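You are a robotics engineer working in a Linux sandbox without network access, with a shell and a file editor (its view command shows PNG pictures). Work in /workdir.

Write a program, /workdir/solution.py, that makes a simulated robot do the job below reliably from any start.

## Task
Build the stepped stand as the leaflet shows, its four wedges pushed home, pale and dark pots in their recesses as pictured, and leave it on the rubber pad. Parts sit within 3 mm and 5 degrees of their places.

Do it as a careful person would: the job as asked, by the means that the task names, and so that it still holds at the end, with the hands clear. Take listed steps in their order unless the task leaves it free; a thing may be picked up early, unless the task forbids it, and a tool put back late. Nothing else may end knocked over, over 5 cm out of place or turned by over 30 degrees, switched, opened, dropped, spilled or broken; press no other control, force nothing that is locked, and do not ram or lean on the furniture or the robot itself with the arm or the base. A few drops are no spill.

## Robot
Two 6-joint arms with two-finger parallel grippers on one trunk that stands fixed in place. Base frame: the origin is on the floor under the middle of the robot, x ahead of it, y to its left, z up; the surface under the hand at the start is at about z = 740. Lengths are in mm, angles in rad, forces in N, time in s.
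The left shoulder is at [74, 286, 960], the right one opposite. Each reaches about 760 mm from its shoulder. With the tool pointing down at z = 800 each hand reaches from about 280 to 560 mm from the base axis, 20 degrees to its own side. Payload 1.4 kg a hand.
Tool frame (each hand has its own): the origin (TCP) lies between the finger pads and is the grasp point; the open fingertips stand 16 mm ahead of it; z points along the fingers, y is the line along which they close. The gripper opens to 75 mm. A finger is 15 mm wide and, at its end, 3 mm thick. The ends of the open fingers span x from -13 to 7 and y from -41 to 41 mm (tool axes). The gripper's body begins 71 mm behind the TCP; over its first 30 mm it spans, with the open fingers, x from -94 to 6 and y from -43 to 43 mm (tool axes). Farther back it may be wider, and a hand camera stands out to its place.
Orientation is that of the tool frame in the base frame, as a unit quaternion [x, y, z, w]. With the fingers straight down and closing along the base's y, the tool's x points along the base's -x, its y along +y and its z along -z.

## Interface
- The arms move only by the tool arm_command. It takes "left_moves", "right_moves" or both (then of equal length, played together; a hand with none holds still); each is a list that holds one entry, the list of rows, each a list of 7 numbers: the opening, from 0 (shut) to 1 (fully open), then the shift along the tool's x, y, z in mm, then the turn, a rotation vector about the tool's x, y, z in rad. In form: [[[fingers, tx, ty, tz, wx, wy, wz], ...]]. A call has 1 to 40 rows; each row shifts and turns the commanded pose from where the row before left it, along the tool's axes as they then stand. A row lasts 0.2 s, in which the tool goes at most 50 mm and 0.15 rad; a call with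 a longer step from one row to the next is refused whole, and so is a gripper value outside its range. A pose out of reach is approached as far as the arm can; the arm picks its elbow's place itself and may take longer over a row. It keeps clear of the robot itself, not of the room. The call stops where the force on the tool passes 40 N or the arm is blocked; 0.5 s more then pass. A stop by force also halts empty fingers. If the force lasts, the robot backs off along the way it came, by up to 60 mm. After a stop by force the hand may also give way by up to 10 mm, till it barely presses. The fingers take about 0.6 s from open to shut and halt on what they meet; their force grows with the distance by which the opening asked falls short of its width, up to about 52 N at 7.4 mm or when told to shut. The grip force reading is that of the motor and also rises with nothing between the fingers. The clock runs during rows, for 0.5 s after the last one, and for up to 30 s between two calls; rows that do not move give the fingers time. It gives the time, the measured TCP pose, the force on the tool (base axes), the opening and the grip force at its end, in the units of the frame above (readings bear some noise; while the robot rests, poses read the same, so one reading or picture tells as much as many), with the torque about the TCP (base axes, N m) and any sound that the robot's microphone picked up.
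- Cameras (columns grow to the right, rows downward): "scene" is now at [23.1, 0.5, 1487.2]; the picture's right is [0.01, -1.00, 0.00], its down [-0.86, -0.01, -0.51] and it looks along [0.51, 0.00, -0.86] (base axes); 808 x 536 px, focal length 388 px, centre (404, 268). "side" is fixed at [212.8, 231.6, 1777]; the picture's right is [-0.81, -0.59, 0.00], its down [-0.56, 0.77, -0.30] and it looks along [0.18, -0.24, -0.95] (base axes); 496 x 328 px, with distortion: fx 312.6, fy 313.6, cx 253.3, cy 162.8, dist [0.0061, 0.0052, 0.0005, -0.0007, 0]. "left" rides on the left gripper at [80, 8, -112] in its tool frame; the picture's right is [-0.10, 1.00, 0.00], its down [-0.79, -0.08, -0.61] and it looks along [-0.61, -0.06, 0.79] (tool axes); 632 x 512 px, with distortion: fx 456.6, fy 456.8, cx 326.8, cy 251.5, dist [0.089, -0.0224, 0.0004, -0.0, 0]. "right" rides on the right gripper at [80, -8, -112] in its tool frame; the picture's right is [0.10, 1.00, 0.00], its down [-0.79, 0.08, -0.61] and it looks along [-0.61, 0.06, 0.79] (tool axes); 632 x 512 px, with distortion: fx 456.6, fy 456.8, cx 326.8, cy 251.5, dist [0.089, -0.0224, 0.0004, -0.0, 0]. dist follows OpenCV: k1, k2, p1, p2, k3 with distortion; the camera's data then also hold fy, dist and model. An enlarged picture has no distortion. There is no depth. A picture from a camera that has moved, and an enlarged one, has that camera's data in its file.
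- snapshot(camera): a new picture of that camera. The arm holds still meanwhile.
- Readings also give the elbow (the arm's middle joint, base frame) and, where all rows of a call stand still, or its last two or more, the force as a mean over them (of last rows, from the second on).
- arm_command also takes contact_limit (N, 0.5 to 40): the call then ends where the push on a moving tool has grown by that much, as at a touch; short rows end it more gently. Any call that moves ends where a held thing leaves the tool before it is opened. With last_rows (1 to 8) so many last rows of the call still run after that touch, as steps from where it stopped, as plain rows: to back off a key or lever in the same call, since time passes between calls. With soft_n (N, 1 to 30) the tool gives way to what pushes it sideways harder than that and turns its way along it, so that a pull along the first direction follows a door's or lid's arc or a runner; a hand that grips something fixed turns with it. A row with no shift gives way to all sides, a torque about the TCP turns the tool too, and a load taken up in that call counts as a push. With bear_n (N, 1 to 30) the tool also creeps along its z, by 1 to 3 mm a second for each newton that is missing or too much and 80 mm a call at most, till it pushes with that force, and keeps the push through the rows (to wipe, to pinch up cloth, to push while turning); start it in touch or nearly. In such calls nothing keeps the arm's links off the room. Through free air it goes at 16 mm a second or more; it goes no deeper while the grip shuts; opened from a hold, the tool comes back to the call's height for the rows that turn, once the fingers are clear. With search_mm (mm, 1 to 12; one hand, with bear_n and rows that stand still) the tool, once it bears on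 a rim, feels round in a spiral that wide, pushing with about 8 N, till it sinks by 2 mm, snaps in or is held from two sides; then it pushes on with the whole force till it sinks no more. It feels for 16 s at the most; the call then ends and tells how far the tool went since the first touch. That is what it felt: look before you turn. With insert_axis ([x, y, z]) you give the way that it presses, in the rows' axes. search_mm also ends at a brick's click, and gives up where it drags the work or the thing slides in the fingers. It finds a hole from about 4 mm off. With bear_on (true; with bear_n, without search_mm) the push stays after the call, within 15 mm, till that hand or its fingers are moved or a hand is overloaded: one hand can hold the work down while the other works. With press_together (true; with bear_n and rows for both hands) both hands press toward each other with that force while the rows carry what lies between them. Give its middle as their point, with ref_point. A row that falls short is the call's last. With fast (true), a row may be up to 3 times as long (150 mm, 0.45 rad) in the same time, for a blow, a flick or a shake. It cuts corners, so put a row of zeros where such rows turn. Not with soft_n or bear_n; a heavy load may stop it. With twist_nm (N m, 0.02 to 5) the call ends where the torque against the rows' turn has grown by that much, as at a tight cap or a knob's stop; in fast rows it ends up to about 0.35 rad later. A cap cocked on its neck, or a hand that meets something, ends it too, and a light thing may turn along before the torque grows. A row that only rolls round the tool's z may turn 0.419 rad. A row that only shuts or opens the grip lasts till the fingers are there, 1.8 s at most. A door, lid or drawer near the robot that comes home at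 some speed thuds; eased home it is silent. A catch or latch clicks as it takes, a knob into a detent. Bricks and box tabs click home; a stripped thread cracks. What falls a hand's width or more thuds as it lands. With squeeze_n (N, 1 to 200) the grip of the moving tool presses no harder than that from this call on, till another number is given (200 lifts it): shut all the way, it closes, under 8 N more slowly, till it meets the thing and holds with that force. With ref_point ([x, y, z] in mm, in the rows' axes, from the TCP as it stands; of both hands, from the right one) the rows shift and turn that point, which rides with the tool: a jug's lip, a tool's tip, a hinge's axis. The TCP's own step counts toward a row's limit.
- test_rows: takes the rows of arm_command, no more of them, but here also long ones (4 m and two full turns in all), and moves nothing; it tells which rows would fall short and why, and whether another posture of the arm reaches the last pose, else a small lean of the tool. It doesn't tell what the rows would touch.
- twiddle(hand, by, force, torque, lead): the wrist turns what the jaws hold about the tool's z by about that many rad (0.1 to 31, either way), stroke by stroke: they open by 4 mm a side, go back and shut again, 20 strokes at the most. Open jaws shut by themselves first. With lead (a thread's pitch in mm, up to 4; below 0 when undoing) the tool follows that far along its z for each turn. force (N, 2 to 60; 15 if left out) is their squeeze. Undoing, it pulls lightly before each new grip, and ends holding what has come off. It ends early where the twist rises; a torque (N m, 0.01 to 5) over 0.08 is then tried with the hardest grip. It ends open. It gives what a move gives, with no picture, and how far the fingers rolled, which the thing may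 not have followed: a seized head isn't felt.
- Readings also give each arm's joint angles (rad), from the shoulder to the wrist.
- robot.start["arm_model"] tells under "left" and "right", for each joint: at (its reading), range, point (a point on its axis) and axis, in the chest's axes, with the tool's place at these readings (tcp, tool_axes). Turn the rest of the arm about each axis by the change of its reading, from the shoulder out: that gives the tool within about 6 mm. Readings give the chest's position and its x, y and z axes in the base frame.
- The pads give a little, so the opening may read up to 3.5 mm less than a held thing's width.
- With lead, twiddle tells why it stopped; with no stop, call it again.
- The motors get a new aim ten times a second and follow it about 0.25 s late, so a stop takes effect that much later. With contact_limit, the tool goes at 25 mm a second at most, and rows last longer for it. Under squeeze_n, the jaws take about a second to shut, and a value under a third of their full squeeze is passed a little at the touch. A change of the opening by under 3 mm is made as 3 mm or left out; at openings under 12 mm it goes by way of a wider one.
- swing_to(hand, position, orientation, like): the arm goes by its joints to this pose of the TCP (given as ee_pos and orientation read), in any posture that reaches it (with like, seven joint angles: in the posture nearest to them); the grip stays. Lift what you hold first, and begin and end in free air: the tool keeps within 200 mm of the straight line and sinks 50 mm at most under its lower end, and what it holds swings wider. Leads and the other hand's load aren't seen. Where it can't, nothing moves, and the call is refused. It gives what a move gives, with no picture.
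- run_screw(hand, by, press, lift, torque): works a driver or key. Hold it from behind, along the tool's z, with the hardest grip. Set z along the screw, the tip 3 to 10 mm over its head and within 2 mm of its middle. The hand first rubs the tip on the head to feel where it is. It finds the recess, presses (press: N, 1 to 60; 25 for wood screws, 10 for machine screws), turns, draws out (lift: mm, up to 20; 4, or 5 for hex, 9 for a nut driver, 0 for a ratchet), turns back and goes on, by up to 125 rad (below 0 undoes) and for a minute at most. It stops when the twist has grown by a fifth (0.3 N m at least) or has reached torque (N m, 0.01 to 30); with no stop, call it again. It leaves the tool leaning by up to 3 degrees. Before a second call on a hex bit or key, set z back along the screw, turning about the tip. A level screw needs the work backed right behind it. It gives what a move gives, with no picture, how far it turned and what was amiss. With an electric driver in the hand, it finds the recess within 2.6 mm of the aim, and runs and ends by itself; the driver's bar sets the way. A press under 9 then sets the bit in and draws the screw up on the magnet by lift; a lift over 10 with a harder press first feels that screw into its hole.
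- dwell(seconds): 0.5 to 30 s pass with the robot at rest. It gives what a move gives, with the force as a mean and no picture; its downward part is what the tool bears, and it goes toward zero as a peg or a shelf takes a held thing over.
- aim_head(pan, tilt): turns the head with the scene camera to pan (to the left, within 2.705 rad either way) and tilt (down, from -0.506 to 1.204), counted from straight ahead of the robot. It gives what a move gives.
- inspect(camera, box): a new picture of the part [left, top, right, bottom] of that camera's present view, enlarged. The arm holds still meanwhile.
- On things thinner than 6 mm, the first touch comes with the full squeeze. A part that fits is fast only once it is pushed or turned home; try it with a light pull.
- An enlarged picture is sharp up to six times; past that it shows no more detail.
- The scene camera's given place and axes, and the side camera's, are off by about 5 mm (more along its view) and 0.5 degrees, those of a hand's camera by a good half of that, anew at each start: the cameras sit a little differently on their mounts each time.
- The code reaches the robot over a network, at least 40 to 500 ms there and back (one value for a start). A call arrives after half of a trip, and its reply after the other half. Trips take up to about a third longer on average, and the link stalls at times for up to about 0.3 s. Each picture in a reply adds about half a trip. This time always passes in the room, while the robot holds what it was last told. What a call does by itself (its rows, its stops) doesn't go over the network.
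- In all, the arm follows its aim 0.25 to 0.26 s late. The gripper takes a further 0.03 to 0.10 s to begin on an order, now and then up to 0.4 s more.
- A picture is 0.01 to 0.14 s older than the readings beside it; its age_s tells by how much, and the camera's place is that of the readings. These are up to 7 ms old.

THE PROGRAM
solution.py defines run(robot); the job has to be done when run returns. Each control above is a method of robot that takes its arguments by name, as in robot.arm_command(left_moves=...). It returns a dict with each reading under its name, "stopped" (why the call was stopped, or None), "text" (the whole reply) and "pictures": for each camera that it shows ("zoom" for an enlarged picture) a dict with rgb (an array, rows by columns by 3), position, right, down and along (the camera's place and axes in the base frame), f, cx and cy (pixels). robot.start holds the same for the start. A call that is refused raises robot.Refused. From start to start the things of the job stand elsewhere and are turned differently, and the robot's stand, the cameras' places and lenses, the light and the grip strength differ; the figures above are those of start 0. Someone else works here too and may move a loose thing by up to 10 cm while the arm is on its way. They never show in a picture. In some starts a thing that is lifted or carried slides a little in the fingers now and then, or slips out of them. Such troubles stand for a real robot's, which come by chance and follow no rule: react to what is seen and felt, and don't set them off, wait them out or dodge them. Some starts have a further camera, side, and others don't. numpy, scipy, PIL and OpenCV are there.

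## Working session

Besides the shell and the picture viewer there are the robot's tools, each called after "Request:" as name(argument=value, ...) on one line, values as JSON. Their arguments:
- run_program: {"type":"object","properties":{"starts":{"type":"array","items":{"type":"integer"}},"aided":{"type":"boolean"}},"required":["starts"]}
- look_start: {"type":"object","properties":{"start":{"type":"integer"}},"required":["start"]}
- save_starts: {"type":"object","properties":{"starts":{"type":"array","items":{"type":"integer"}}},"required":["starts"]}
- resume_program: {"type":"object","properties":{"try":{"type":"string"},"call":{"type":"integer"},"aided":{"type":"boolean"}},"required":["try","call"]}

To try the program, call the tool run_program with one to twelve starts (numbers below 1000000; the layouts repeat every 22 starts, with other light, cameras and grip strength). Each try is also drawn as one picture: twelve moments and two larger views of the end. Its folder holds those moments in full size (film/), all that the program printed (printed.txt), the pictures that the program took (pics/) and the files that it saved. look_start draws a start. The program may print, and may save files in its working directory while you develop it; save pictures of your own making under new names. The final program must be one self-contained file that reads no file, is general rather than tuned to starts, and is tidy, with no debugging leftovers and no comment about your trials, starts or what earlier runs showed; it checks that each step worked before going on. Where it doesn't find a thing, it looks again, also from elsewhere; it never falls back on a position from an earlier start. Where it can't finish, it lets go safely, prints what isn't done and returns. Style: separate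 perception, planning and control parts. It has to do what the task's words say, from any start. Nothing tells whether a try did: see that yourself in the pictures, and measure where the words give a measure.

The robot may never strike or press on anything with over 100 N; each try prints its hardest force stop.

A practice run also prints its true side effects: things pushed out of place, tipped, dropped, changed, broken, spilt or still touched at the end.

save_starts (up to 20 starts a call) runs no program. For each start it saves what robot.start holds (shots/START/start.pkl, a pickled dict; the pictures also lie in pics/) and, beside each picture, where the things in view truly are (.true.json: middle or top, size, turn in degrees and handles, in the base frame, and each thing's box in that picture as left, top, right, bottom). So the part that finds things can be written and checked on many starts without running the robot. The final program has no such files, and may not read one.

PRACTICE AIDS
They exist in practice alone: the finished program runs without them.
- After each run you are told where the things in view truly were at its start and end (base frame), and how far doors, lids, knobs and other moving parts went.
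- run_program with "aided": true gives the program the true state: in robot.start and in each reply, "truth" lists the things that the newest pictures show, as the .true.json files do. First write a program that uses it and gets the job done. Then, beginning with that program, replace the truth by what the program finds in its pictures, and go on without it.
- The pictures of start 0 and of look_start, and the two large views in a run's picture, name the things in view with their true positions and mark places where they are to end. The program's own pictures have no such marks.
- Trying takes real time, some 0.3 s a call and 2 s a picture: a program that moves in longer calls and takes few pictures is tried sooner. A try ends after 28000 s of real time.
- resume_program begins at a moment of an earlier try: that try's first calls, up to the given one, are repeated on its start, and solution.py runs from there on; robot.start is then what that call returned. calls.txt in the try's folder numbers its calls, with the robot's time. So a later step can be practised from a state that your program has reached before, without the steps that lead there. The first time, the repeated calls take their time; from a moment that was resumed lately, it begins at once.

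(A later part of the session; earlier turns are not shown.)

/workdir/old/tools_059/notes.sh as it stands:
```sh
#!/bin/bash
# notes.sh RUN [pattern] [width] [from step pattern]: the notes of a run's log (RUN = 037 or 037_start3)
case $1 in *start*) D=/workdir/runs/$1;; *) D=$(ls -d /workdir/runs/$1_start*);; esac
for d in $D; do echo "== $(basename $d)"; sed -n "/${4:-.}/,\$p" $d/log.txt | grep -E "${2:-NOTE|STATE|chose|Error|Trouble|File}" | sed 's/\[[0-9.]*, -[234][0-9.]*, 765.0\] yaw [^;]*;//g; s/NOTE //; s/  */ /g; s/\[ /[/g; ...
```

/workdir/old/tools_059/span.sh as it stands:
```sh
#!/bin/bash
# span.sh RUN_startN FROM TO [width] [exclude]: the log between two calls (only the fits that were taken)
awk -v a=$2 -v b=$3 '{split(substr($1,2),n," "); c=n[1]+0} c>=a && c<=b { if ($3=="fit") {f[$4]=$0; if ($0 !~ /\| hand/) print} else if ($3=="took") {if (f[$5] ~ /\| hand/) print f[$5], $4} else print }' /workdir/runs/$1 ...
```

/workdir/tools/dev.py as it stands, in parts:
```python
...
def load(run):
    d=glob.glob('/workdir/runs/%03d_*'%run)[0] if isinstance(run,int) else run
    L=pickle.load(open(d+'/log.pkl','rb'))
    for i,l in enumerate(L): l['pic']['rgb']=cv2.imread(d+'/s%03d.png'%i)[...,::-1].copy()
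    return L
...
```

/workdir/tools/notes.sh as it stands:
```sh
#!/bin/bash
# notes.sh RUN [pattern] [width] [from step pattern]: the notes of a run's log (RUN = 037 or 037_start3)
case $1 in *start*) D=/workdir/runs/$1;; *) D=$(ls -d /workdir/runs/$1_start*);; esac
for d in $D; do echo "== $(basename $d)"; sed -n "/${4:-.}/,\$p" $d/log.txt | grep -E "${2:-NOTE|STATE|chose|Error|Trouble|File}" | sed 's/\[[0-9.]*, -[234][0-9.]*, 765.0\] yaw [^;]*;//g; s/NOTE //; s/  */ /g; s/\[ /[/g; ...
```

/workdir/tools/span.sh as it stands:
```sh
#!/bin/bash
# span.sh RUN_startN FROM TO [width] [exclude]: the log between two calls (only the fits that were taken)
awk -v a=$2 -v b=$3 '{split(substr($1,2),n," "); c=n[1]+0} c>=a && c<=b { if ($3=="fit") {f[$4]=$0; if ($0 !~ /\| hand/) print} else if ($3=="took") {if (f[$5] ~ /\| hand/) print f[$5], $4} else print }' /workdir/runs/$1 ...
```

```bash
cd /workdir && cat src/g_ways.py; N=70 tools/span.sh 060_start103 632 720 150 "> (route|choose)|  fit|took|NOTE drive | [lr] [0-9]+ at|^\[[0-9]+ [0-9]+s\] >"
```

```text
# ---------------------------------------------------------------- planning: how each part is held

PINCH = np.array([-1.0, 0.0, 11.0])


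class Grasp:
    """A pose of the tool in a part's frame: the fingertips pinch over a point and reach down to its level. The faces
    that they meet may slope; the hand may be tipped or turned against them, and they come round as it closes. All that
    may be given in another frame that the part bears."""

    def __init__(self, point, front, width, lean, tip=0.0, merit=0.0, spare=14.0, slope=0.0, turn=0.0, frame=np.eye(4)):
        T = hand_pose((0, 0, 0), rot(Z * math.radians(turn)) @ front, lean, slope + tip)
        self.width, self.opening, self.merit = width, min(width + spare, STROKE), merit
        self.axis, self.point = (frame @ hand_pose((0, 0, 0), front, 0, slope))[:3, 1], apply(frame, point)
        lowest = min(apply(T @ local, shape.solids[0])[:, 2].min() for shape, local in finger_poses(self.opening))
        self.T = frame @ shifted(T, np.subtract(point, (*apply(T, PINCH)[:2], lowest)))
        self.closed = turned(self.T, np.cross(self.T[:3, 1], self.axis), apply(self.T, PINCH))


def board_grasps():
    return [Grasp((x, 0, 88), X, 12, lean, merit=-0.15 * abs(lean - 30) - 0.2 * abs(x - 28), spare=18)
            for x in (18, 28, 38) for lean in range(15, 60, 5)]


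def stretcher_grasps():
    return [Grasp((0, y, -4.5), -Y, 32, lean, tip, merit=-0.15 * abs(lean - 30) - 0.1 * abs(y) - 1.5 * abs(tip))
            for y in (0, 15, 30) for lean in range(15, 50, 5) for tip in (0, 3, 6, 9)]


def wedge_grasps():
    """The hand leans to the wedge's -x side and has its camera there."""
    return [Grasp((-2.2, 0, 30), X, 7, lean, merit=-0.1 * abs(lean - 30), spare=12) for lean in range(8, 58, 2)]


def blind_wedge_grasps():
    """The hand stands almost upright, with its camera on the wedge's +x side."""
    return [Grasp((0, 0, 30), -X, 7, lean, merit=-0.3 * abs(lean + 8), spare=12) for lean in range(-20, 0, 2)]


def shelf_grasps():
    return [Grasp((0, y, 1.5), -Y, 58, lean, tip, merit=-0.15 * abs(lean - 30) - 0.12 * abs(y - 5) - 1.5 * abs(tip))
            for y in (-10, 0, 10, 35) for lean in range(15, 50, 5) for tip in (0, 3, 6)]


def sign_grasps(side):
    return [Grasp((0, side * y, 27), -side * Y, 6, lean, side * tip, spare=16,
                  merit=-0.15 * abs(lean - 30) - 0.05 * abs(y - 20) - 1.5 * abs(tip))
            for y in (0, 20, 40, 60) for lean in range(15, 65, 5) for tip in (0, 3, 6, 9)]


@functools.cache
def pot_grasps():
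    """Round the whole pot or, where there is no room for that, by one wall."""
    leans = range(-15, 70, 5)
    return [Grasp((0, 0, 34), X, 46, lean, 0, -0.15 * abs(lean - 25) - 0.4 * (abs(turn) + abs(18 - spare)), spare, 0, turn)
            for lean in leans for turn, spare in ((0, 18), (0, 12), (12, 20), (-12, 20), (22, 24), (-22, 24))] \
        + [Grasp((2, side * 20.6, 39), X, 4, lean, 0, -18 - 0.15 * abs(lean - 20) - 0.3 * abs(turn), 15, side * -6.2, turn)
           for lean in leans for side in (1, -1) for turn in (0, 13, -13, 25, -25)]


@functools.cache
def fallen_grasps(shape):
    """Across a pot or a wedge that lies on a side, the fingers slanting towards its foot by as much as need be; or along
    a wedge that lies flat."""
    def across(frame, point, width, spare, turns):
        return [Grasp(point, sense * X, width, -sense * slant, merit=-0.1 * abs(slant - 45) - 0.4 * abs(turn),
                      spare=spare, turn=turn, frame=frame)
                for sense in (1, -1) for slant in range(-48, 75, 6) for turn in turns]

    frames = [inv(T) for T in lying(shape)]
    if shape is POT:
        return across(frames[0], (37, 0, 14), 46, 16, (0, 14, -14, 26, -26))
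    return across(frames[0], (29, 0, 1.2), 18, 13, (0, 18, -18)) + across(frames[1], (29, 0, 5), 7, 14, (0, 18, -18)) \
        + [Grasp((20, 0, 1.2), sense * Y, 40, lean, merit=-10, spare=12, frame=frames[0])
           for sense in (1, -1) for lean in range(-12, 50, 6)]


def rim_grasps():
    """The far rim of a shelf's recess."""
    return [Grasp((24.5, y, RECESS_Z + 0.7), -Y, 9, lean, merit=-0.2 * lean, spare=11)
            for y in (RECESS_Y, -RECESS_Y) for lean in range(5, 40, 5)]


def rakes(shape):
    """The open fingertips behind a flat part, just over the table."""
    height = shape.high[2] - shape.low[2]
    return [Grasp((shape.high[0] + 10 + height * math.tan(math.radians(lean)), 0, shape.low[2] + 3), X, 60, lean,
                  merit=-0.2 * lean) for lean in range(20, 70, 5)]


# ---------------------------------------------------------------- planning: how each part goes into its place

class Joint:
    """How a part goes into its place.

    path: its pose at each depth; home: its last depth; way: its direction; point: what enters first.
    across: the tight way; play, rock: the room, and the force with which it may be rocked, that way and the other.
    push: the forces to enter and to go home; aside: the side to keep to meanwhile; lee: a shift away from the rim.
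    enough: what may lack at home; overrun: how much deeper it can seem; tight: whether it resists from the mouth on."""

    def __init__(self, path, home, across, play, point=(0, 0, 0), way=-Z, push=(0, 1.5), rock=None, aside=0.0, lee=0.0,
                 enough=1.5, overrun=np.inf, tight=False):
        self.path, self.home, self.way, self.point = path, home, way, point
        self.across, self.play, self.rock = across, play, rock
        self.push, self.aside, self.lee = push, aside, lee
        self.enough, self.overrun, self.tight = enough, overrun, tight
        self.entered = min(0.5 * home, 3.0 if tight else 6.0)

    def depth(self, part):
        return (part.at(self.point) - apply(self.path(0), self.point)) @ self.way

    def miss(self, part):
        return part.at(self.point) - apply(self.path(self.depth(part)), self.point)

    def holds(self, part):
        """Whether a part is past the rim, and not beside the joint."""
        return self.entered < self.depth(part) < self.home + self.overrun and np.linalg.norm(self.miss(part)) < 9

    def reached(self, part, slack=0.0):
        return self.depth(part) > self.home - self.enough - slack

    def seats(self, part):
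        """Whether a part that has been let go sits well enough."""
        proud = (apply(self.path(self.home), part.shape.corners) - part.at(part.shape.corners)) @ self.way
        return -7 < proud.mean() < self.enough + 1.2 and proud.max() < self.enough + 2.5 \
            and np.linalg.norm(self.miss(part)) < 4.5


def wedge_joints(stretcher, side):
    """The mouth of a slot and the rest of it. A wedge starts close to the board and goes on along the slot's outer
    end, clear of the mortise's floor."""
    def path(depth):
        tilt = np.interp(depth, (3, 8, 13, 17), (4.7, 4.0, 4.0, WEDGE_TAPER + 0.7))
        out = SLOT_END - 6 - max(depth, 0) * math.tan(math.radians(tilt + WEDGE_TAPER)) - np.interp(depth, (3, 8), (2.6, 0))
        R = rot(X * -side * math.radians(tilt)) @ np.array([-side * Y, side * X, Z]).T
        return stretcher.T @ pose((0, side * out, 6 - depth), R)

    across, along = stretcher.T[:3, :2].T
    mouth = Joint(path, 6, across, (0.7, 2.2), push=(10, 10), rock=(3, 0), lee=-side * along, enough=2,
                  overrun=WEDGE_HOME + 2, tight=True)
    rest = Joint(path, WEDGE_HOME, across, mouth.play, push=(12, 12), aside=side * along, enough=1.8, tight=True)
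    return mouth, rest


def end_joints(frame, x, z, play, rock=None, enough=1.5):
    """A part goes onto one board and then draws that along till it fits the other, as the two may lean."""
    across = frame.base.T[:3, 1]
    return (Joint(lambda depth: frame.bridge(x, z, (depth - 9, depth), 1), 5.5, across, play, Y * BOARD_Y, push=(0, 0),
                  rock=rock, enough=2),
            Joint(lambda depth: frame.bridge(x, z, (depth, max(depth, 5.5)), -1), 10, across, play, -Y * BOARD_Y,
                  rock=rock, enough=enough))


def fork_joint(frame):
    """The forks on the boards' posts, which lead the sign to its slots."""
    return Joint(lambda depth: frame.bridge(POST_X, SLOT_Z + 22, (depth, depth)), 16, frame.base.T[:3, 0], (1.5, 4),
                 push=(0, 0), enough=4)


def recess_joint(frame, shelf, side):
    return Joint(lambda depth: shelf.T @ pose((0, side * RECESS_Y, 10 - depth)), 4.5, frame.base.T[:3, 1], (1.6, 2.4),
                 push=(0, 1), rock=(2.5, 2.5), enough=0.8)


def in_mortise(x, depth, up, droop):
    """A stretcher's pose in the first board's frame: so deep in a mortise, so far over its floor, its far end drooping."""
    return pose((x, 6, MORTISE_Z - 7 + up), rot(X * -math.radians(droop))) @ pose((0, TENON_END - depth, 6))


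def standing(T):
    """The nearest pose that is upright on the pad."""
    return pose((*T[:2, 3], PAD_Z), rot(Z * yaw_of(T)))


def above(spot):
    """The poses of a part on its way down to a spot."""
    return [shifted(spot, Z * up) for up in (2, 25)]
[632] left shelf True 9.98 [-0.5 -0.8 -0.2] [-0.1 -0.1 -0.2] 
[632] STATE shelf 1 step 15
[633] chose (array([0 , 10 , 1.5]), 'lean 30', 'merit -0.6') 0.0s
[633] chose None 0.1s
[633] chose None 0.1s
[633] chose (array([0 , 10 , 1.5]), 'lean 30', 'merit -0.6') 0.0s
[633] route [[278.0, 165.0, 900.0], [318.0, 275.0, 822.0], [318.0, 275.0, 803.0]] 0.1s
[643] route [[317.0, 275.0, 825.0], [297.0, 193.0, 934.0], [290.0, -0.0, 903.0]] 0.1s
[654] line [1 1.5 -0 ] -1.27
[657] line [0.3 1.5 0 ] -0.95
[660] line [-0.5 -1.2 0 ] -2.42
[663] line [-1.1 -1.2 0 ] -0.91
[666] line [1.5 2.3 0 ] -0.74
[669] line [0 1.1 0 ] -0.28
[673] driven 0.91 
[674] rocked 6.83 [-1.1 0.4 0 ]
[678] driven again 7.21 [0 -0 0] 
[682] line [1.6 -0.9 -0 ] -2.84
[685] line [-1.2 -1.1 0 ] -2.83
[688] line [-1.1 -1.1 -0 ] -1.93
[691] line [-0.2 -1 0 ] -1.33
[694] line [-1.5 -1.1 0 ] -1.94
[697] line [0.9 -0.9 0 ] -2.48
[702] driven 0.12 
[703] rocked 2.69 [2.4 -0.1 0 ]
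[707] driven again 0.09 [0.5 -1.5 0 ] 
[708] rocked 2.78 [0.1 -0.4 0 ]
[714] driven again -0.18 [-0.2 -1.6 0 ] 
[718] line [1.5 -1.2 0 ] -3.60
```

```bash
cd /workdir && N=90 tools/span.sh 060_start103 674 808 170 "> (route|choose)|took|NOTE drive | [lr] [0-9]+ at|^\[[0-9]+ [0-9]+s\] >|NOTE line" | awk 'NR%1==0' | cut -c1-190 | head -60; python3 - <<'E'
import pickle
T=pickle.load(open('/workdir/runs/060_start103/truths.pkl','rb'))
for c,t,cam,tr,_ in T:
    if c in (575,632,647,680,699,705,710,715,740,770,800,808) or (c>700 and c<720):
        tr=tr.get('things',tr) if isinstance(tr,dict) else tr
        if tr: print(c,cam,[(x['name'][:9],x.get('centre'),x.get('yaw'),x.get('tilt')) for x in tr if ('side' in x['name'] or 'shelf' in x['name'] or 'board' in x['name']) and x.get('centre',[0,0,0])[2]>760])
E
```

```text
[674] rocked 6.83 [-1.1 0.4 0 ]
[678] fit 343 447/0.76 716/0.77 | hand 340/0.73 d[0.3 -0.5 0.1] [0.1 0.1 -0 ]; shelf 340/0.73 d[0 0.2 0 ] [0.2 -0.1 0 ]; stand 602/0.74 d[-0.1 0.2 0 ] [-0 -0 -0]; board 1
[678] driven again 7.21 [0 -0 0] 
[682] fit 345 442/0.76 703/0.78 | hand 335/0.77 d[0 0.4 -0.2] [-0 -0.1 -0.1]; shelf 335/0.77 d[0 -0 0] [-0 0 0]; stand 579/0.74 d[0 0.3 0 ] [-0 -0 -0]; board 171/0.87 d[0
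[685] fit 347 456/0.76 707/0.78 | hand 338/0.77 d[-0.1 -0.4 0.1] [0.1 -0.1 0.1]; shelf 338/0.77 d[0 -0.1 -0 ] [-0 -0 -0]; stand 596/0.74 d[0 0.1 0 ] [-0 -0 0]; board 169/
[688] fit 349 454/0.77 697/0.77 | hand 334/0.77 d[0.1 -0.1 -0.2] [-0 -0 0]; shelf 334/0.77 d[0 -0 -0] [-0 0 0]; stand 587/0.73 d[-0 0 0] [-0 -0 -0]; board 168/0.87 d[0 -0
[691] fit 351 454/0.78 704/0.77 | hand 336/0.77 d[0.1 0.1 0 ] [0 -0 -0]; shelf 336/0.77 d[-0 0 -0] [0 -0 -0]; stand 595/0.73 d[-0 0 0] [-0 -0 0]; board 169/0.86 d[-0 0 0]
[694] fit 353 455/0.78 702/0.77 | hand 326/0.77 d[0.4 0.3 -0 ] [-0 0 -0.1]; shelf 326/0.77 d[0 0 0] [-0 -0 0]; stand 602/0.74 d[0 0.1 0 ] [-0 -0 -0]; board 169/0.87 d[-0 
[697] fit 355 440/0.77 702/0.77 | hand 336/0.76 d[-0.2 -0.1 -0.2] [-0 -0 -0.1]; shelf 336/0.76 d[-0 -0 -0] [0 -0 -0]; stand 578/0.73 d[-0 -0 0] [-0 -0 0]; board 172/0.87 
[702] fit 357 456/0.77 695/0.76 | hand 329/0.76 d[-0 -0.2 0.1] [0.1 -0.1 0.1]; shelf 329/0.76 d[0 -0.1 -0 ] [-0.1 -0 -0 ]; stand 589/0.73 d[0.1 -0.3 0 ] [0 0 -0]; board 1
[702] driven 0.12 
[703] rocked 2.69 [2.4 -0.1 0 ]
[707] fit 359 451/0.77 702/0.76 | hand 334/0.76 d[-0 -0.3 -0.2] [-0.1 -0 -0.1]; shelf 334/0.76 d[0 -0.1 0.4] [-1.3 -0 -0 ]; stand 593/0.73 d[0 0.5 0 ] [-0 -0 -0]; board 1
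[707] driven again 0.09 [0.5 -1.5 0 ] 
[708] rocked 2.78 [0.1 -0.4 0 ]
[714] fit 361 465/0.78 736/0.75 | hand 329/0.74 d[0.2 -0.3 0 ] [0 0 0.1]; shelf 329/0.74 d[0 -0.2 0.9] [-3.4 -0 0 ]; stand 644/0.74 d[0.1 0.4 0 ] [-0 0 -0]; board 170/0.8
[714] driven again -0.18 [-0.2 -1.6 0 ] 
[718] fit 363 468/0.80 715/0.78 | hand 328/0.78 d[-0.4 -0 -0.1] [-0.1 -0.1 -0 ]; shelf 328/0.78 d[0 -0 0] [-0 -0 0]; stand 623/0.76 d[0 0.1 0 ] [-0 -0 -0]; board 171/0.86
[721] fit 365 475/0.80 721/0.75 | hand 328/0.76 d[-0.6 -0.5 0 ] [0 -0 0.1]; shelf 328/0.76 d[0 0 0.1] [0 -0 -0]; stand 637/0.73 d[-0.1 0.1 0 ] [-0 0 -0]; board 173/0.86 d
[724] fit 367 480/0.80 717/0.74 | hand 326/0.74 d[0.1 -0.4 0.2] [0 0 0]; shelf 326/0.74 d[0 -0 -0] [0 -0 0]; stand 635/0.73 d[0 0 0] [-0 -0 -0]; board 175/0.86 d[0 -0 0] 
[727] fit 369 471/0.80 723/0.74 | hand 324/0.76 d[0.6 0.8 -0.3] [-0 0 -0.2]; shelf 324/0.76 d[0 -0 -0] [-0 0 -0]; stand 637/0.73 d[-0 0.1 0 ] [-0 -0 -0]; board 170/0.85 d
[730] fit 371 484/0.81 730/0.75 | hand 332/0.74 d[-0.5 -0.4 -0 ] [0 -0.1 0.1]; shelf 332/0.74 d[0 0 -0] [0.1 -0 -0 ]; stand 646/0.74 d[0.1 0.2 0 ] [-0 -0 0]; board 174/0.
[733] fit 373 465/0.80 716/0.77 | hand 323/0.77 d[-0.2 -0.6 0.2] [0 -0 0]; shelf 323/0.77 d[-0 -0 0] [-0 0 0]; stand 621/0.75 d[0 0 -0] [-0 -0 -0]; board 174/0.87 d[-0 -0
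[738] fit 375 468/0.80 732/0.77 | hand 325/0.79 d[0.2 -0.1 0.2] [-0.1 0.1 0 ]; shelf 325/0.79 d[0 -0 0] [-0 -0 0]; stand 646/0.74 d[-0.1 -0.1 -0 ] [0 0 -0]; board 168/0.8
[738] driven 0.31 
[739] rocked 1.66 [0.2 0 -0 ]
[743] fit 377 469/0.80 725/0.74 | hand 322/0.74 d[-0.1 0.3 -0.3] [-0 -0.1 -0 ]; shelf 322/0.74 d[0 -0 0.1] [-0.4 -0 0 ]; stand 641/0.72 d[-0 0.6 -0 ] [-0 0 -0]; board 167
[743] driven again 0.17 [-0.6 -1.8 0 ] 
[744] rocked 1.65 [1.2 0.1 0 ]
[748] fit 379 469/0.81 733/0.74 | hand 324/0.75 d[0.5 -0.2 0.1] [-0.1 0.1 -0.1]; shelf 324/0.75 d[0 -0.1 0 ] [-0.4 -0 0 ]; stand 638/0.73 d[-0 0.7 -0 ] [-0 0 0]; board 17
[748] driven again 0.23 [0.2 -1.9 0 ] 
[752] fit 381 475/0.81 722/0.73 | hand 323/0.72 d[-1.4 -0.9 -0.2] [0.1 -0.2 0.2]; shelf 323/0.72 d[-0 -0.1 -0 ] [-0 0 -0]; stand 639/0.72 d[0.1 0.6 -0 ] [0 0 0.1]; board 
[755] fit 383 474/0.81 729/0.75 | hand 318/0.77 d[0.1 -0.4 0.2] [0.1 0.1 -0 ]; shelf 318/0.77 d[-0 0 0] [0 0 -0]; stand 644/0.74 d[-0 0.3 -0 ] [0 0 0]; board 175/0.86 d[-
[758] fit 385 453/0.79 730/0.74 | hand 317/0.77 d[0.3 0.4 -0 ] [-0 -0 -0]; shelf 317/0.77 d[0 0 -0] [0 -0 0]; stand 638/0.72 d[0 0.2 0 ] [0 0 -0]; board 167/0.87 d[0 -0.2
[761] fit 387 476/0.81 727/0.73 | hand 328/0.75 d[-0.3 0 -0.2] [0 -0.1 -0 ]; shelf 328/0.75 d[0 -0 0] [-0 0 0]; stand 640/0.72 d[-0 0.2 0 ] [0 0 -0]; board 171/0.88 d[-0 
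[764] fit 389 475/0.81 718/0.77 | hand 320/0.76 d[-0.9 -1.1 0.4] [0.1 -0.1 0.2]; shelf 320/0.76 d[0 0 -0] [0.1 0 0 ]; stand 640/0.75 d[0 0.4 -0 ] [0 0 -0.1]; board 172/0.
[767] fit 391 465/0.81 719/0.76 | hand 310/0.76 d[-0.1 0 0 ] [0 -0 -0]; shelf 310/0.76 d[-0 0 0] [0 -0 0]; stand 640/0.75 d[-0.1 0.7 0 ] [0 0 -0.2]; board 172/0.87 d[-0 0
[772] fit 393 465/0.80 728/0.75 | hand 313/0.75 d[0.4 0.4 -0.1] [-0.1 0 -0.1]; shelf 313/0.75 d[0 -0 -0] [-0 -0 -0]; stand 642/0.74 d[0 0.2 -0 ] [0 0 -0]; board 173/0.86 
[772] driven 0.35 
[773] rocked 2.06 [2.3 1.6 0 ]
[777] fit 395 479/0.82 731/0.75 | hand 318/0.77 d[-0.2 -0.3 0.2] [0 0 0.1]; shelf 318/0.77 d[-0 -0 0.1] [-0.6 -0 -0 ]; stand 653/0.74 d[-0.1 1 -0 ] [0 0 -0.1]; board 177/
[777] driven again 0.51 [-0.1 -1.3 -0 ] 
[778] rocked 2.69 [0.5 0.2 0 ]
[783] fit 397 480/0.81 732/0.75 | hand 312/0.75 d[-0 -0.1 -0.2] [-0 -0.1 0 ]; shelf 312/0.75 d[0 -0.2 0.2] [-1.5 -0 0 ]; stand 658/0.73 d[-0 0.7 0 ] [0 0 -0]; board 178/0
[783] driven again 0.38 [0.3 -1.6 0 ] 
[787] fit 399 480/0.79 737/0.75 | hand 312/0.76 d[-1 -1.3 0.3] [0.1 -0.1 0.2]; shelf 312/0.76 d[0 -0 -0] [0 0 -0]; stand 665/0.72 d[-0 0.5 0 ] [0 -0 -0]; board 184/0.86 d
[792] fit 401 479/0.80 738/0.74 | hand 319/0.74 d[0.6 0.4 0 ] [0 0 -0.1]; shelf 319/0.74 d[0 -0 0] [-0 -0 0]; stand 657/0.72 d[-0 0.2 0 ] [0 0 -0]; board 176/0.86 d[0 -0.
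[792] driven 0.07 
[793] rocked 2.47 [0.8 0.8 0 ]
[797] fit 403 475/0.81 728/0.75 | hand 312/0.80 d[0.2 0.4 -0.3] [-0.1 0 -0.1]; shelf 312/0.80 d[-0 -0.1 0 ] [-0.6 -0 -0 ]; stand 661/0.73 d[-0.2 1.1 -0 ] [0 0 -0.2]; boar
[797] driven again 0.38 [0.9 -1.8 0 ] 
[798] rocked 1.85 [1.2 0.9 0 ]
[802] fit 405 471/0.81 738/0.74 | hand 307/0.76 d[-0.1 -0.3 0.2] [0.1 -0.1 0 ]; shelf 307/0.76 d[0 -0 0.1] [-0.5 0 0 ]; stand 672/0.73 d[-0 0.4 0 ] [0 0 -0]; board 178/0.
[802] driven again 0.37 [-1 -2 0] 
[803] TROUBLE the shelf does not go into its place
[808] fit 407 338/0.84 | stand 338/0.84 d[0.2 -2 0 ] [-0 0 0]; board 218/0.84 d[0.1 -1.3 0 ] [-2.9 0 -0.1]; board 78/0.81 d[-0.2 -0.4 -0 ] [-0.8 -0 -0.4]; stretcher 27/0.
[808] fit 408 337/0.84 | stand 337/0.84 d[0 -0 0] [-0 0 0]; board 217/0.84 d[0 -0 0] [-0 0 -0]; board 78/0.81 d[-0 -0 -0] [-0 -0 -0]; stretcher 27/0.87 d[-0 0 0] [-0 -0.1
[808] watch [308.5 -8.9 744 ] [0 0 2.6] [0.1 -87.4 0 ] [-2.9 0 -0.1] 0.84 [-0.2 85.5 -0 ] [-0.8 -0 -0.4] 0.81
[808] fit 409 187/0.79 | shelf 187/0.79 d[-0.5 0.1 0 ] [-0 -0.2 -0.2]
[808] found None
575 scene [('stepped s', [310.0, -96.0, 847.0], 4.0, 90), ('stepped s', [299.0, 74.0, 847.0], 4.0, 90)]
632 scene [('stepped s', [309.0, -96.0, 847.0], 4.0, 89), ('stepped s', [299.0, 74.0, 847.0], 4.0, 90), ('step shel', [229.0, -16.0, 807.0], -87.0, 0)]
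701 left [('stepped s', [309.0, -96.0, 847.0], 3.0, 89), ('stepped s', [299.0, 74.0, 847.0], 3.0, 90), ('step shel', [291.0, -12.0, 847.0], -87.0, 2), ('step shel', [229.0, -16.0, 807.0], -87.0, 0)]
702 scene [('stepped s', [309.0, -96.0, 847.0], 3.0, 89), ('stepped s', [299.0, 74.0, 847.0], 3.0, 90), ('step shel', [291.0, -12.0, 847.0], -87.0, 2), ('step shel', [229.0, -16.0, 807.0], -87.0, 0)]
706 left [('stepped s', [309.0, -95.0, 847.0], 3.0, 89), ('stepped s', [299.0, 75.0, 847.0], 3.0, 90), ('step shel', [292.0, -11.0, 846.0], -87.0, 2), ('step shel', [229.0, -15.0, 807.0], -87.0, 0)]
707 scene [('stepped s', [309.0, -95.0, 847.0], 3.0, 89), ('stepped s', [299.0, 75.0, 847.0], 3.0, 90), ('step shel', [292.0, -11.0, 846.0], -87.0, 2), ('step shel', [229.0, -15.0, 807.0], -87.0, 0)]
713 left [('stepped s', [309.0, -94.0, 847.0], 3.0, 89), ('stepped s', [299.0, 75.0, 846.0], 3.0, 90), ('step shel', [292.0, -11.0, 844.0], -87.0, 3), ('step shel', [229.0, -15.0, 807.0], -87.0, 0)]
714 scene [('stepped s', [309.0, -94.0, 847.0], 3.0, 89), ('stepped s', [299.0, 75.0, 846.0], 3.0, 90), ('step shel', [292.0, -11.0, 844.0], -87.0, 3), ('step shel', [229.0, -15.0, 807.0], -87.0, 0)]
717 left [('stepped s', [309.0, -94.0, 847.0], 3.0, 88), ('stepped s', [299.0, 75.0, 847.0], 3.0, 90), ('step shel', [293.0, -10.0, 849.0], -86.0, 3), ('step shel', [229.0, -14.0, 807.0], -87.0, 0)]
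718 scene [('stepped s', [309.0, -94.0, 847.0], 3.0, 89), ('stepped s', [299.0, 75.0, 847.0], 3.0, 90), ('step shel', [293.0, -10.0, 849.0], -86.0, 3), ('step shel', [229.0, -14.0, 807.0], -87.0, 0)]
808 scene [('stepped s', [307.0, -86.0, 847.0], 3.0, 87), ('stepped s', [299.0, 83.0, 847.0], 3.0, 89), ('step shel', [285.0, 6.0, 887.0], -87.0, 3), ('step shel', [228.0, -6.0, 807.0], -87.0, 0)]
```

```bash
cd /workdir && N=14 tools/notes.sh 060_start104 "watch \[|STATE|TROUBLE" 130 "STATE wedge -1 0"; N=200 tools/span.sh 060_start104 385 490 120 "> (route|choose)|took|fit | [lr] [0-9]+ at|^\[[0-9]+ [0-9]+s\] >|NOTE line|chose|route" | head -50
```

```text
== 060_start104
[275 389s] STATE wedge -1 0 step 10
[277 389s] watch [392. -21.4 744. ] [-0. -0. 1.3] [-0.2 -86.1 -0. ] [0. -0. -0.1] 0.79 [-0.1 86.7 0. ] [-0.1 -0. -0.2] 0.82
[384 555s] STATE wedge 1 0 step 11
[387 561s] watch [390. -23.5 744. ] [-0. 0. 1.2] [-0.3 -87.9 -0. ] [0. -0. -0.] 0.81 [-0.1 87.6 0. ] [-0.1 -0. 0.4] 0.81
[478 698s] watch [393.7 -23. 744. ] [0. 0. 4.2] [-0.9 -88. -0. ] [0.9 0. 2.9] 0.17 [-1.1 91.8 -0. ] [-2.5 -0. -0.1] 0.19
[479 698s] watch [395.5 -21.5 744. ] [0. 0. 1.9] [0.4 -88.4 0.1] [-2.6 0. 3.6] 0.15 [0.5 91.9 0. ] [-0.1 0. -1.7] 0.18
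[479 698s] watch [449.7 1.1 744. ] [-0. 0. 18.9] [1.4 -88.7 0.1] [-3. 0. -2.2] 0.28 [-0.2 80.7 -0. ] [-0.2 0. -2. ] 0.38
[479 698s] watch [453.4 -11.6 744. ] [-0. 0. 19.7] [0.2 -91. 0.1] [-4.4 -0. -3.4] 0.24 [-0.6 90.8 -0. ] [-0.1 -0. -0.8] 0.28
[479 698s] watch [446.8 9. 744. ] [0. 0. 18.7] [-0.9 -93. 0. ] [-0.9 -0. -0.6] 0.27 [4.1 80.6 0.1] [-4.3 0. -2.7] 0.42
[479 698s] watch [425.9 -5.4 744. ] [-0. 0. 12.9] [-1.1 -83.3 -0.1] [-2.1 0.1 4.2] 0.24 [-0.3 88.1 -0. ] [-0.4 -0. -0.4] 0.28
[479 698s] watch [539.3 20.8 744. ] [-0. 0. 18.7] [0.5 -85.5 0. ] [0.1 0. -1.1] 0.30 [0.4 86.6 0. ] [-0.3 0. -0.6] 0.32
[479 698s] watch [568.4 29.1 744. ] [0. -0. 17.8] [-0.5 -88.2 -0. ] [-0.2 -0. -0.4] 0.26 [0.1 87. 0. ] [0.3 0. 1.6] 0.38
[479 698s] watch [446.8 9. 744. ] [0. 0. 18.7] [-0.9 -93. 0. ] [-0.9 -0. -0.6] 0.27 [4.1 80.6 0.1] [-4.3 0. -2.7] 0.42
[387] watch [390 -23.5 744 ] [-0 0 1.2] [-0.3 -87.9 -0 ] [0 -0 -0] 0.81 [-0.1 87.6 0 ] [-0.1 -0 0.4] 0.81
[387] gape 3.16
[387] gape 3.16
[444] drive 0.00 -0.62 [0.3 -0.9 0 ] [0.4 0.1 0.3] [-0.5 3.1 4.7]
[445] drive 3.00 0.43 [-0.3 -0.2 -0 ] [0.3 -0.3 0.1] [0.1 1.4 5.2]
[446] drive 6.00 2.59 [-0.9 1.3 -0 ] [0.1 -0.3 -0.2] [-0.2 2.4 8.8]
[447] drive 6.00 3.72 [-1.1 1.3 -0 ] [0 -0.3 0.2] [-1.1 1 8.5]
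[448] drive 9.00 7.06 [-2 0.9 -0 ] [0 -0.1 -0.1] [-0.3 1.1 9.9]
[449] drive 9.00 7.82 [-2 0.1 -0 ] [0 -0.2 -0 ] [-0.2 1.7 9.1]
[450] drive 10 8.65 [-2.5 0.8 -0 ] [-0.1 -0.2 0.1] [-0.3 1.8 8.9]
[453] driven 6.75 
[454] drive 0.00 7.50 [-0.8 -2.2 -0 ] [0.8 -0.4 0.3] [-1.9 3.3 5.5]
[455] drive 3.00 8.76 [-0.8 1.6 -0 ] [0.1 -0.6 -0.1] [-0.7 0.7 5.9]
[456] drive 6.00 10.94 [-1.1 1.9 -0 ] [0.2 -0.1 -0.2] [-0.3 0.8 8.1]
[457] drive 6.00 14.07 [-2 1.3 -0 ] [0.2 -0.2 0.1] [0.2 -0.1 7.8]
[458] drive 6.00 18.01 [-1.5 3.1 -0 ] [-0.3 -0.4 -0.2] [-2.2 -1 7.8]
[459] drive 6.00 18.36 [-2.1 2.5 -0 ] [0.1 -0.4 -0.1] [-0.5 1.5 9 ]
[460] drive 9.00 19.57 [-2.7 3.4 -0 ] [0.1 -0.6 -0.3] [0.9 -0.1 10.3]
[461] drive 12.00 21.78 [-4.5 4.2 -0 ] [-0.2 -0.4 0.1] [-0.1 0.6 11.7]
[462] drive 12.00 21.80 [-4.6 4.3 -0 ] [-0.2 -0.4 0.1] [0.2 -1.3 11.9]
[465] driven 13.77 [-0.4 8.3 -0 ] 
[466] drive 0.00 15.73 [-0.6 2.4 -0 ] [1 -0.9 -0.7] [-2.2 4.4 6.6]
[467] drive 3.00 17.17 [-0.4 4.3 -0 ] [-0 -1.3 -1 ] [-2.3 3.3 10.7]
[468] drive 6.00 17.91 [-1.3 4.3 -0 ] [0.1 -1 -0.2] [-1.6 0.9 10.8]
[469] drive 9.00 18.48 [-1.9 4.5 -0 ] [-0.2 -0.6 -0.1] [-0.1 1 13.7]
[470] drive 13.50 20.78 [-4.7 5.6 0 ] [-0 -1 -0.2] [0.6 0.2 17.4]
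[471] drive 13.50 21.00 [-4.6 5.8 0 ] [-0.1 -0.8 -0.1] [0.4 -0.7 17 ]
[472] drive 16.80 22.18 [-7.2 6.5 0 ] [0.2 -1.1 0.1] [0.5 -0.6 18.1]
[475] driven 17.40 [-0.4 11.7 -0 ] 
[476] drive 0.00 8.61 [27 11.9 -0 ] [-0.3 -1.3 -8.8] [-0.3 0.4 3.3]
[478] watch [393.7 -23 744 ] [0 0 4.2] [-0.9 -88 -0 ] [0.9 0 2.9] 0.17 [-1.1 91.8 -0 ] [-2.5 -0 -0.1] 0.19
[479] watch [395.5 -21.5 744 ] [0 0 1.9] [0.4 -88.4 0.1] [-2.6 0 3.6] 0.15 [0.5 91.9 0 ] [-0.1 0 -1.7] 0.18
[479] watch [449.7 1.1 744 ] [-0 0 18.9] [1.4 -88.7 0.1] [-3 0 -2.2] 0.28 [-0.2 80.7 -0 ] [-0.2 0 -2 ] 0.38
[479] watch [453.4 -11.6 744 ] [-0 0 19.7] [0.2 -91 0.1] [-4.4 -0 -3.4] 0.24 [-0.6 90.8 -0 ] [-0.1 -0 -0.8] 0.28
[479] watch [446.8 9 744 ] [0 0 18.7] [-0.9 -93 0 ] [-0.9 -0 -0.6] 0.27 [4.1 80.6 0.1] [-4.3 0 -2.7] 0.42
[479] watch [425.9 -5.4 744 ] [-0 0 12.9] [-1.1 -83.3 -0.1] [-2.1 0.1 4.2] 0.24 [-0.3 88.1 -0 ] [-0.4 -0 -0.4] 0.28
[479] watch [539.3 20.8 744 ] [-0 0 18.7] [0.5 -85.5 0 ] [0.1 0 -1.1] 0.30 [0.4 86.6 0 ] [-0.3 0 -0.6] 0.32
[479] watch [568.4 29.1 744 ] [0 -0 17.8] [-0.5 -88.2 -0 ] [-0.2 -0 -0.4] 0.26 [0.1 87 0 ] [0.3 0 1.6] 0.38
[479] watch [446.8 9 744 ] [0 0 18.7] [-0.9 -93 0 ] [-0.9 -0 -0.6] 0.27 [4.1 80.6 0.1] [-4.3 0 -2.7] 0.42
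[480] watch [446.8 8.5 744 ] [-0 0 18.1] [-0.3 -91.1 0 ] [0 -0 -0.1] 0.24 [0.6 82.1 0.1] [-3.9 -0 -1.8] 0.33
[485] left wedge False 7.89 [-1.4 -0 10.8] [-0 2.4 -0 ] 
[486] TROUBLE the wedge went astray [355.6 83.3 769.2] [-3.3 -2.9 -71.4] 
```

```bash
cd /workdir && cat > tools/tr.py <<'E'
import pickle,sys
T=pickle.load(open('/workdir/runs/%s/truths.pkl'%sys.argv[1],'rb')); a,b=int(sys.argv[2]),int(sys.argv[3]); words=sys.argv[4].split(','); zmin=float(sys.argv[5]) if len(sys.argv)>5 else 750
last=None
for c,t,cam,tr,_ in T:
    if a<=c<=b and tr:
        tr=tr.get('things',tr) if isinstance(tr,dict) else tr
        s=' '.join('%s%s y%.0f t%s;'%(x['name'][:7],[int(v) for v in x['centre']],x.get('yaw') or 0,x.get('tilt')) for x in tr if any(w in x['name'] for w in words) and 'centre' in x and x['centre'][2]>zmin and x['centre'][0]>200).replace(', ',',')
        if s!=last: print(c,cam[0],s)
        last=s
E
python3 tools/tr.py 060_start104 440 490 "stepped,wedge,stretcher"; N=200 tools/span.sh 060_start104 463 477 200 "> (route|choose)|took|^\[[0-9]+ [0-9]+s\] >|NOTE line|chose|route|NOTE drive " | grep -v " l [0-9]* at" | head; tools/span.sh 060_start104 474 477 200 | grep " l [0-9]* at"; grep -E "^\[475 .*fit" runs/060_start104/log.txt | cut -c1-330
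```

```text
442 l stepped[403,-111,847] y1 t90; stepped[401,60,847] y1 t92; tenoned[461,-22,772] y-89 t0; tenoned[338,-26,772] y-89 t0; wedge[336,75,799] y-89 t5; wedge[570,-327,765] y0 t0; wedge[570,-361,765] y0 t0;
452 l stepped[403,-111,847] y1 t89; stepped[401,62,847] y2 t91; tenoned[461,-22,772] y-89 t0; tenoned[337,-27,772] y-89 t0; wedge[336,75,791] y-90 t4; wedge[570,-327,765] y0 t0; wedge[570,-361,765] y0 t0;
464 l stepped[403,-109,847] y0 t89; stepped[401,64,847] y1 t90; tenoned[461,-22,772] y-89 t0; tenoned[338,-24,773] y-89 t0; wedge[337,76,780] y-89 t6; wedge[570,-327,765] y0 t0; wedge[570,-361,765] y0 t0;
474 l stepped[417,-100,862] y2 t83; stepped[402,72,846] y3 t83; tenoned[467,-20,779] y-87 t4; tenoned[343,-26,783] y-87 t7; wedge[338,73,776] y-87 t13; wedge[570,-327,765] y0 t0; wedge[570,-361,765] y0 t0;
478 s stepped[475,-73,880] y10 t79; stepped[433,93,852] y12 t78; tenoned[508,6,788] y-78 t10; tenoned[387,-18,799] y-77 t12; wedge[409,-112,826] y102 t7; wedge[366,79,785] y-76 t17; wedge[570,-327,765] y0 t0; wedge[570,-361,765] y0 t0;
479 s stepped[475,-73,880] y10 t79; stepped[433,93,852] y12 t78; tenoned[508,6,788] y-77 t10; tenoned[387,-18,799] y-77 t12; wedge[409,-112,826] y102 t7; wedge[366,79,785] y-76 t17; wedge[570,-327,765] y0 t0; wedge[570,-361,765] y0 t0;
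480 s stepped[475,-73,879] y11 t79; stepped[432,93,851] y12 t79; tenoned[508,7,788] y-77 t9; tenoned[387,-18,799] y-77 t12; wedge[409,-112,825] y102 t6; wedge[366,79,785] y-76 t17; wedge[570,-327,765] y0 t0; wedge[570,-361,765] y0 t0;
484 l stepped[470,-99,846] y11 t90; stepped[433,66,847] y12 t94; tenoned[510,-4,772] y-77 t0; tenoned[388,-27,772] y-78 t0; wedge[410,-125,780] y102 t6; wedge[367,71,779] y-78 t2; wedge[570,-327,765] y0 t0; wedge[570,-361,765] y0 t0;
485 s stepped[470,-99,846] y11 t90; stepped[433,66,847] y12 t94; tenoned[510,-4,772] y-77 t0; tenoned[388,-27,772] y-78 t0; wedge[367,71,779] y-78 t2; wedge[570,-327,765] y0 t0; wedge[570,-361,765] y0 t0;
[465] fit 248 184/0.77 745/0.83 | hand 26/0.58 d[-0.2 -0.2 -1.2] [-0.1 0.3 -0.2]; wedge 26/0.58 d[1 0 4.3] [1.5 6.8 -0.9]; stand 656/0.84 d[-0.1 -0 0 ] [0 0 0.1]; board 34/0.72 d[0 -0 -0] [-0.1 0 0.1]
[465] driven 13.77 [-0.4 8.3 -0 ] 
[475] fit 251 183/0.65 727/0.35 | hand 38/0.52 d[1.3 1.9 -5 ] [0.1 0.3 -0.2]; wedge 38/0.52 d[-0 -0.2 -0.4] [0.1 6.8 -0.9]; stand 630/0.31 d[2.9 -0 0 ] [-0 -0 1.2]; board 22/0.01 d[0 0 -0] [-0 0 0] WI
[475] driven 17.40 [-0.4 11.7 -0 ] 
[476] l 7 at [349 97.6 802 ] miss [-24.3 -12.7 -12 ] F [-0.3 0.4 3.3] o 5.90 stops so far: 1 stopped in row 7 (left hand): the arm was blocked (hand on something outside); the commanded pose is now th
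[477] l 2 at [348.7 97.6 801.9] miss [0.3 0 0.1] F [-0.6 2.7 5.5] o 5.90 stops so far: 1
[475 693s]   fit 249 0.4s 191/0.56 729/0.31 | hand 25/0.38 d[ 0.3 -0.7  0.3] [ 0.2  0.2 -0.2]; wedge 25/0.38 d[ 0.3 -0.1  0.1] [-0.2  0.6 -0.1]; stand 654/0.24 d[0.5 0.3 0. ] [0. 0. 0.]; board 22/0.01 d[0. 0. 0.] [-0.  0.  0.]
[475 693s]   fit 250 0.4s 175/0.68 717/0.36 | hand 28/0.46 d[ 0.4  0.9 -1.4] [ 0.4  0.1 -0.1]; wedge 28/0.46 d[ 0.2 -0.2  0.3] [-0.6 -0.6  0.3]; stand 620/0.32 d[ 3.9 -1.2  0. ] [0.  0.  1.6]; board 21/0.01 d[0.  0.2 0. ] [-0.2 -0.   0.1]
[475 693s]   fit 251 0.4s 183/0.65 727/0.35 | hand 38/0.52 d[ 1.3  1.9 -5. ] [ 0.1  0.3 -0.2]; wedge 38/0.52 d[-0.  -0.2 -0.4] [ 0.1  6.8 -0.9]; stand 630/0.31 d[ 2.9 -0.   0. ] [-0.  -0.   1.2]; board 22/0.01 d[ 0.  0. -0.] [-0.  0.  0.]
```

```bash
cd /workdir && grep -E "^\[(453|465) .*(fit|took)" runs/060_start104/log.txt | cut -c1-260 | sed 's/  */ /g'; cd runs/060_start104 && python3 - <<'E'
import cv2,numpy as np
ims=[]
for n in (247,248):
    a=cv2.imread('f%03d_0.jpg'%n); b=cv2.imread('f%03d_1.jpg'%n); print(a.shape,b.shape)
    ims.append(np.hstack([cv2.resize(a[150:450,150:500],None,fx=1.4,fy=1.4), cv2.resize(b,(633,420))]))
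cv2.imwrite('/workdir/pics/v.png',np.vstack(ims))
E
```

```text
[453 660s] fit 244 0.4s 189/0.70 724/0.86 | hand 42/0.82 d[0.1 0.6 0.4] [ 0.1 -0.1 0. ]; wedge 42/0.82 d[ 0.6 -0.1 -0. ] [-0. 0.4 -0.2]; stand 618/0.87 d[-0.1 -0.1 0. ] [-0. -0. 0.1]; board 55/0.74 d[ 0. 0. -0.] [-0.1 0. 0. ]
[453 660s] fit 245 0.5s 214/0.79 763/0.87 | hand 43/0.85 d[-1. 0.2 0.4] [-0. 0. -0.2]; wedge 43/0.85 d[ 0.2 -0.2 0. ] [-0.1 0.4 -0.8]; stand 682/0.88 d[-0.4 -0.9 0. ] [0. 0. 0.3]; board 75/0.79 d[-0.2 -0.6 -0. ] [0.1 0. 1.9]
[453 660s] took calm 244
[465 678s] fit 246 0.4s 170/0.72 719/0.82 | hand 34/0.72 d[-1.1 0.5 0.4] [ 0.3 0. -0.4]; wedge 34/0.72 d[ 0.9 -0.1 -0. ] [ 0. 0.4 -0.2]; stand 608/0.82 d[0.4 0.6 0. ] [0. 0. 0.1]; board 35/0.75 d[ 0. 0.1 -0. ] [-0.1 0. -0. ]
[465 678s] fit 247 0.4s 168/0.74 739/0.87 | hand 27/0.78 d[-1. 0.1 0.1] [-0. 0.1 -0.2]; wedge 27/0.78 d[-0. 0.1 0.2] [ 0.1 -0.1 -0.2]; stand 632/0.88 d[0. 1.2 0. ] [0. 0. 0.3]; board 35/0.45 d[-0.2 2.7 -0.2] [-2. -0. 2.6]
[465 678s] fit 248 0.4s 184/0.77 745/0.83 | hand 26/0.58 d[-0.2 -0.2 -1.2] [-0.1 0.3 -0.2]; wedge 26/0.58 d[1. 0. 4.3] [ 1.5 6.8 -0.9]; stand 656/0.84 d[-0.1 -0. 0. ] [0. 0. 0.1]; board 34/0.72 d[ 0. -0. -0.] [-0.1 0. 0.1]
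[465 678s] took WIDE 248
(512, 632, 3) (536, 808, 3)
(512, 632, 3) (536, 808, 3)
```

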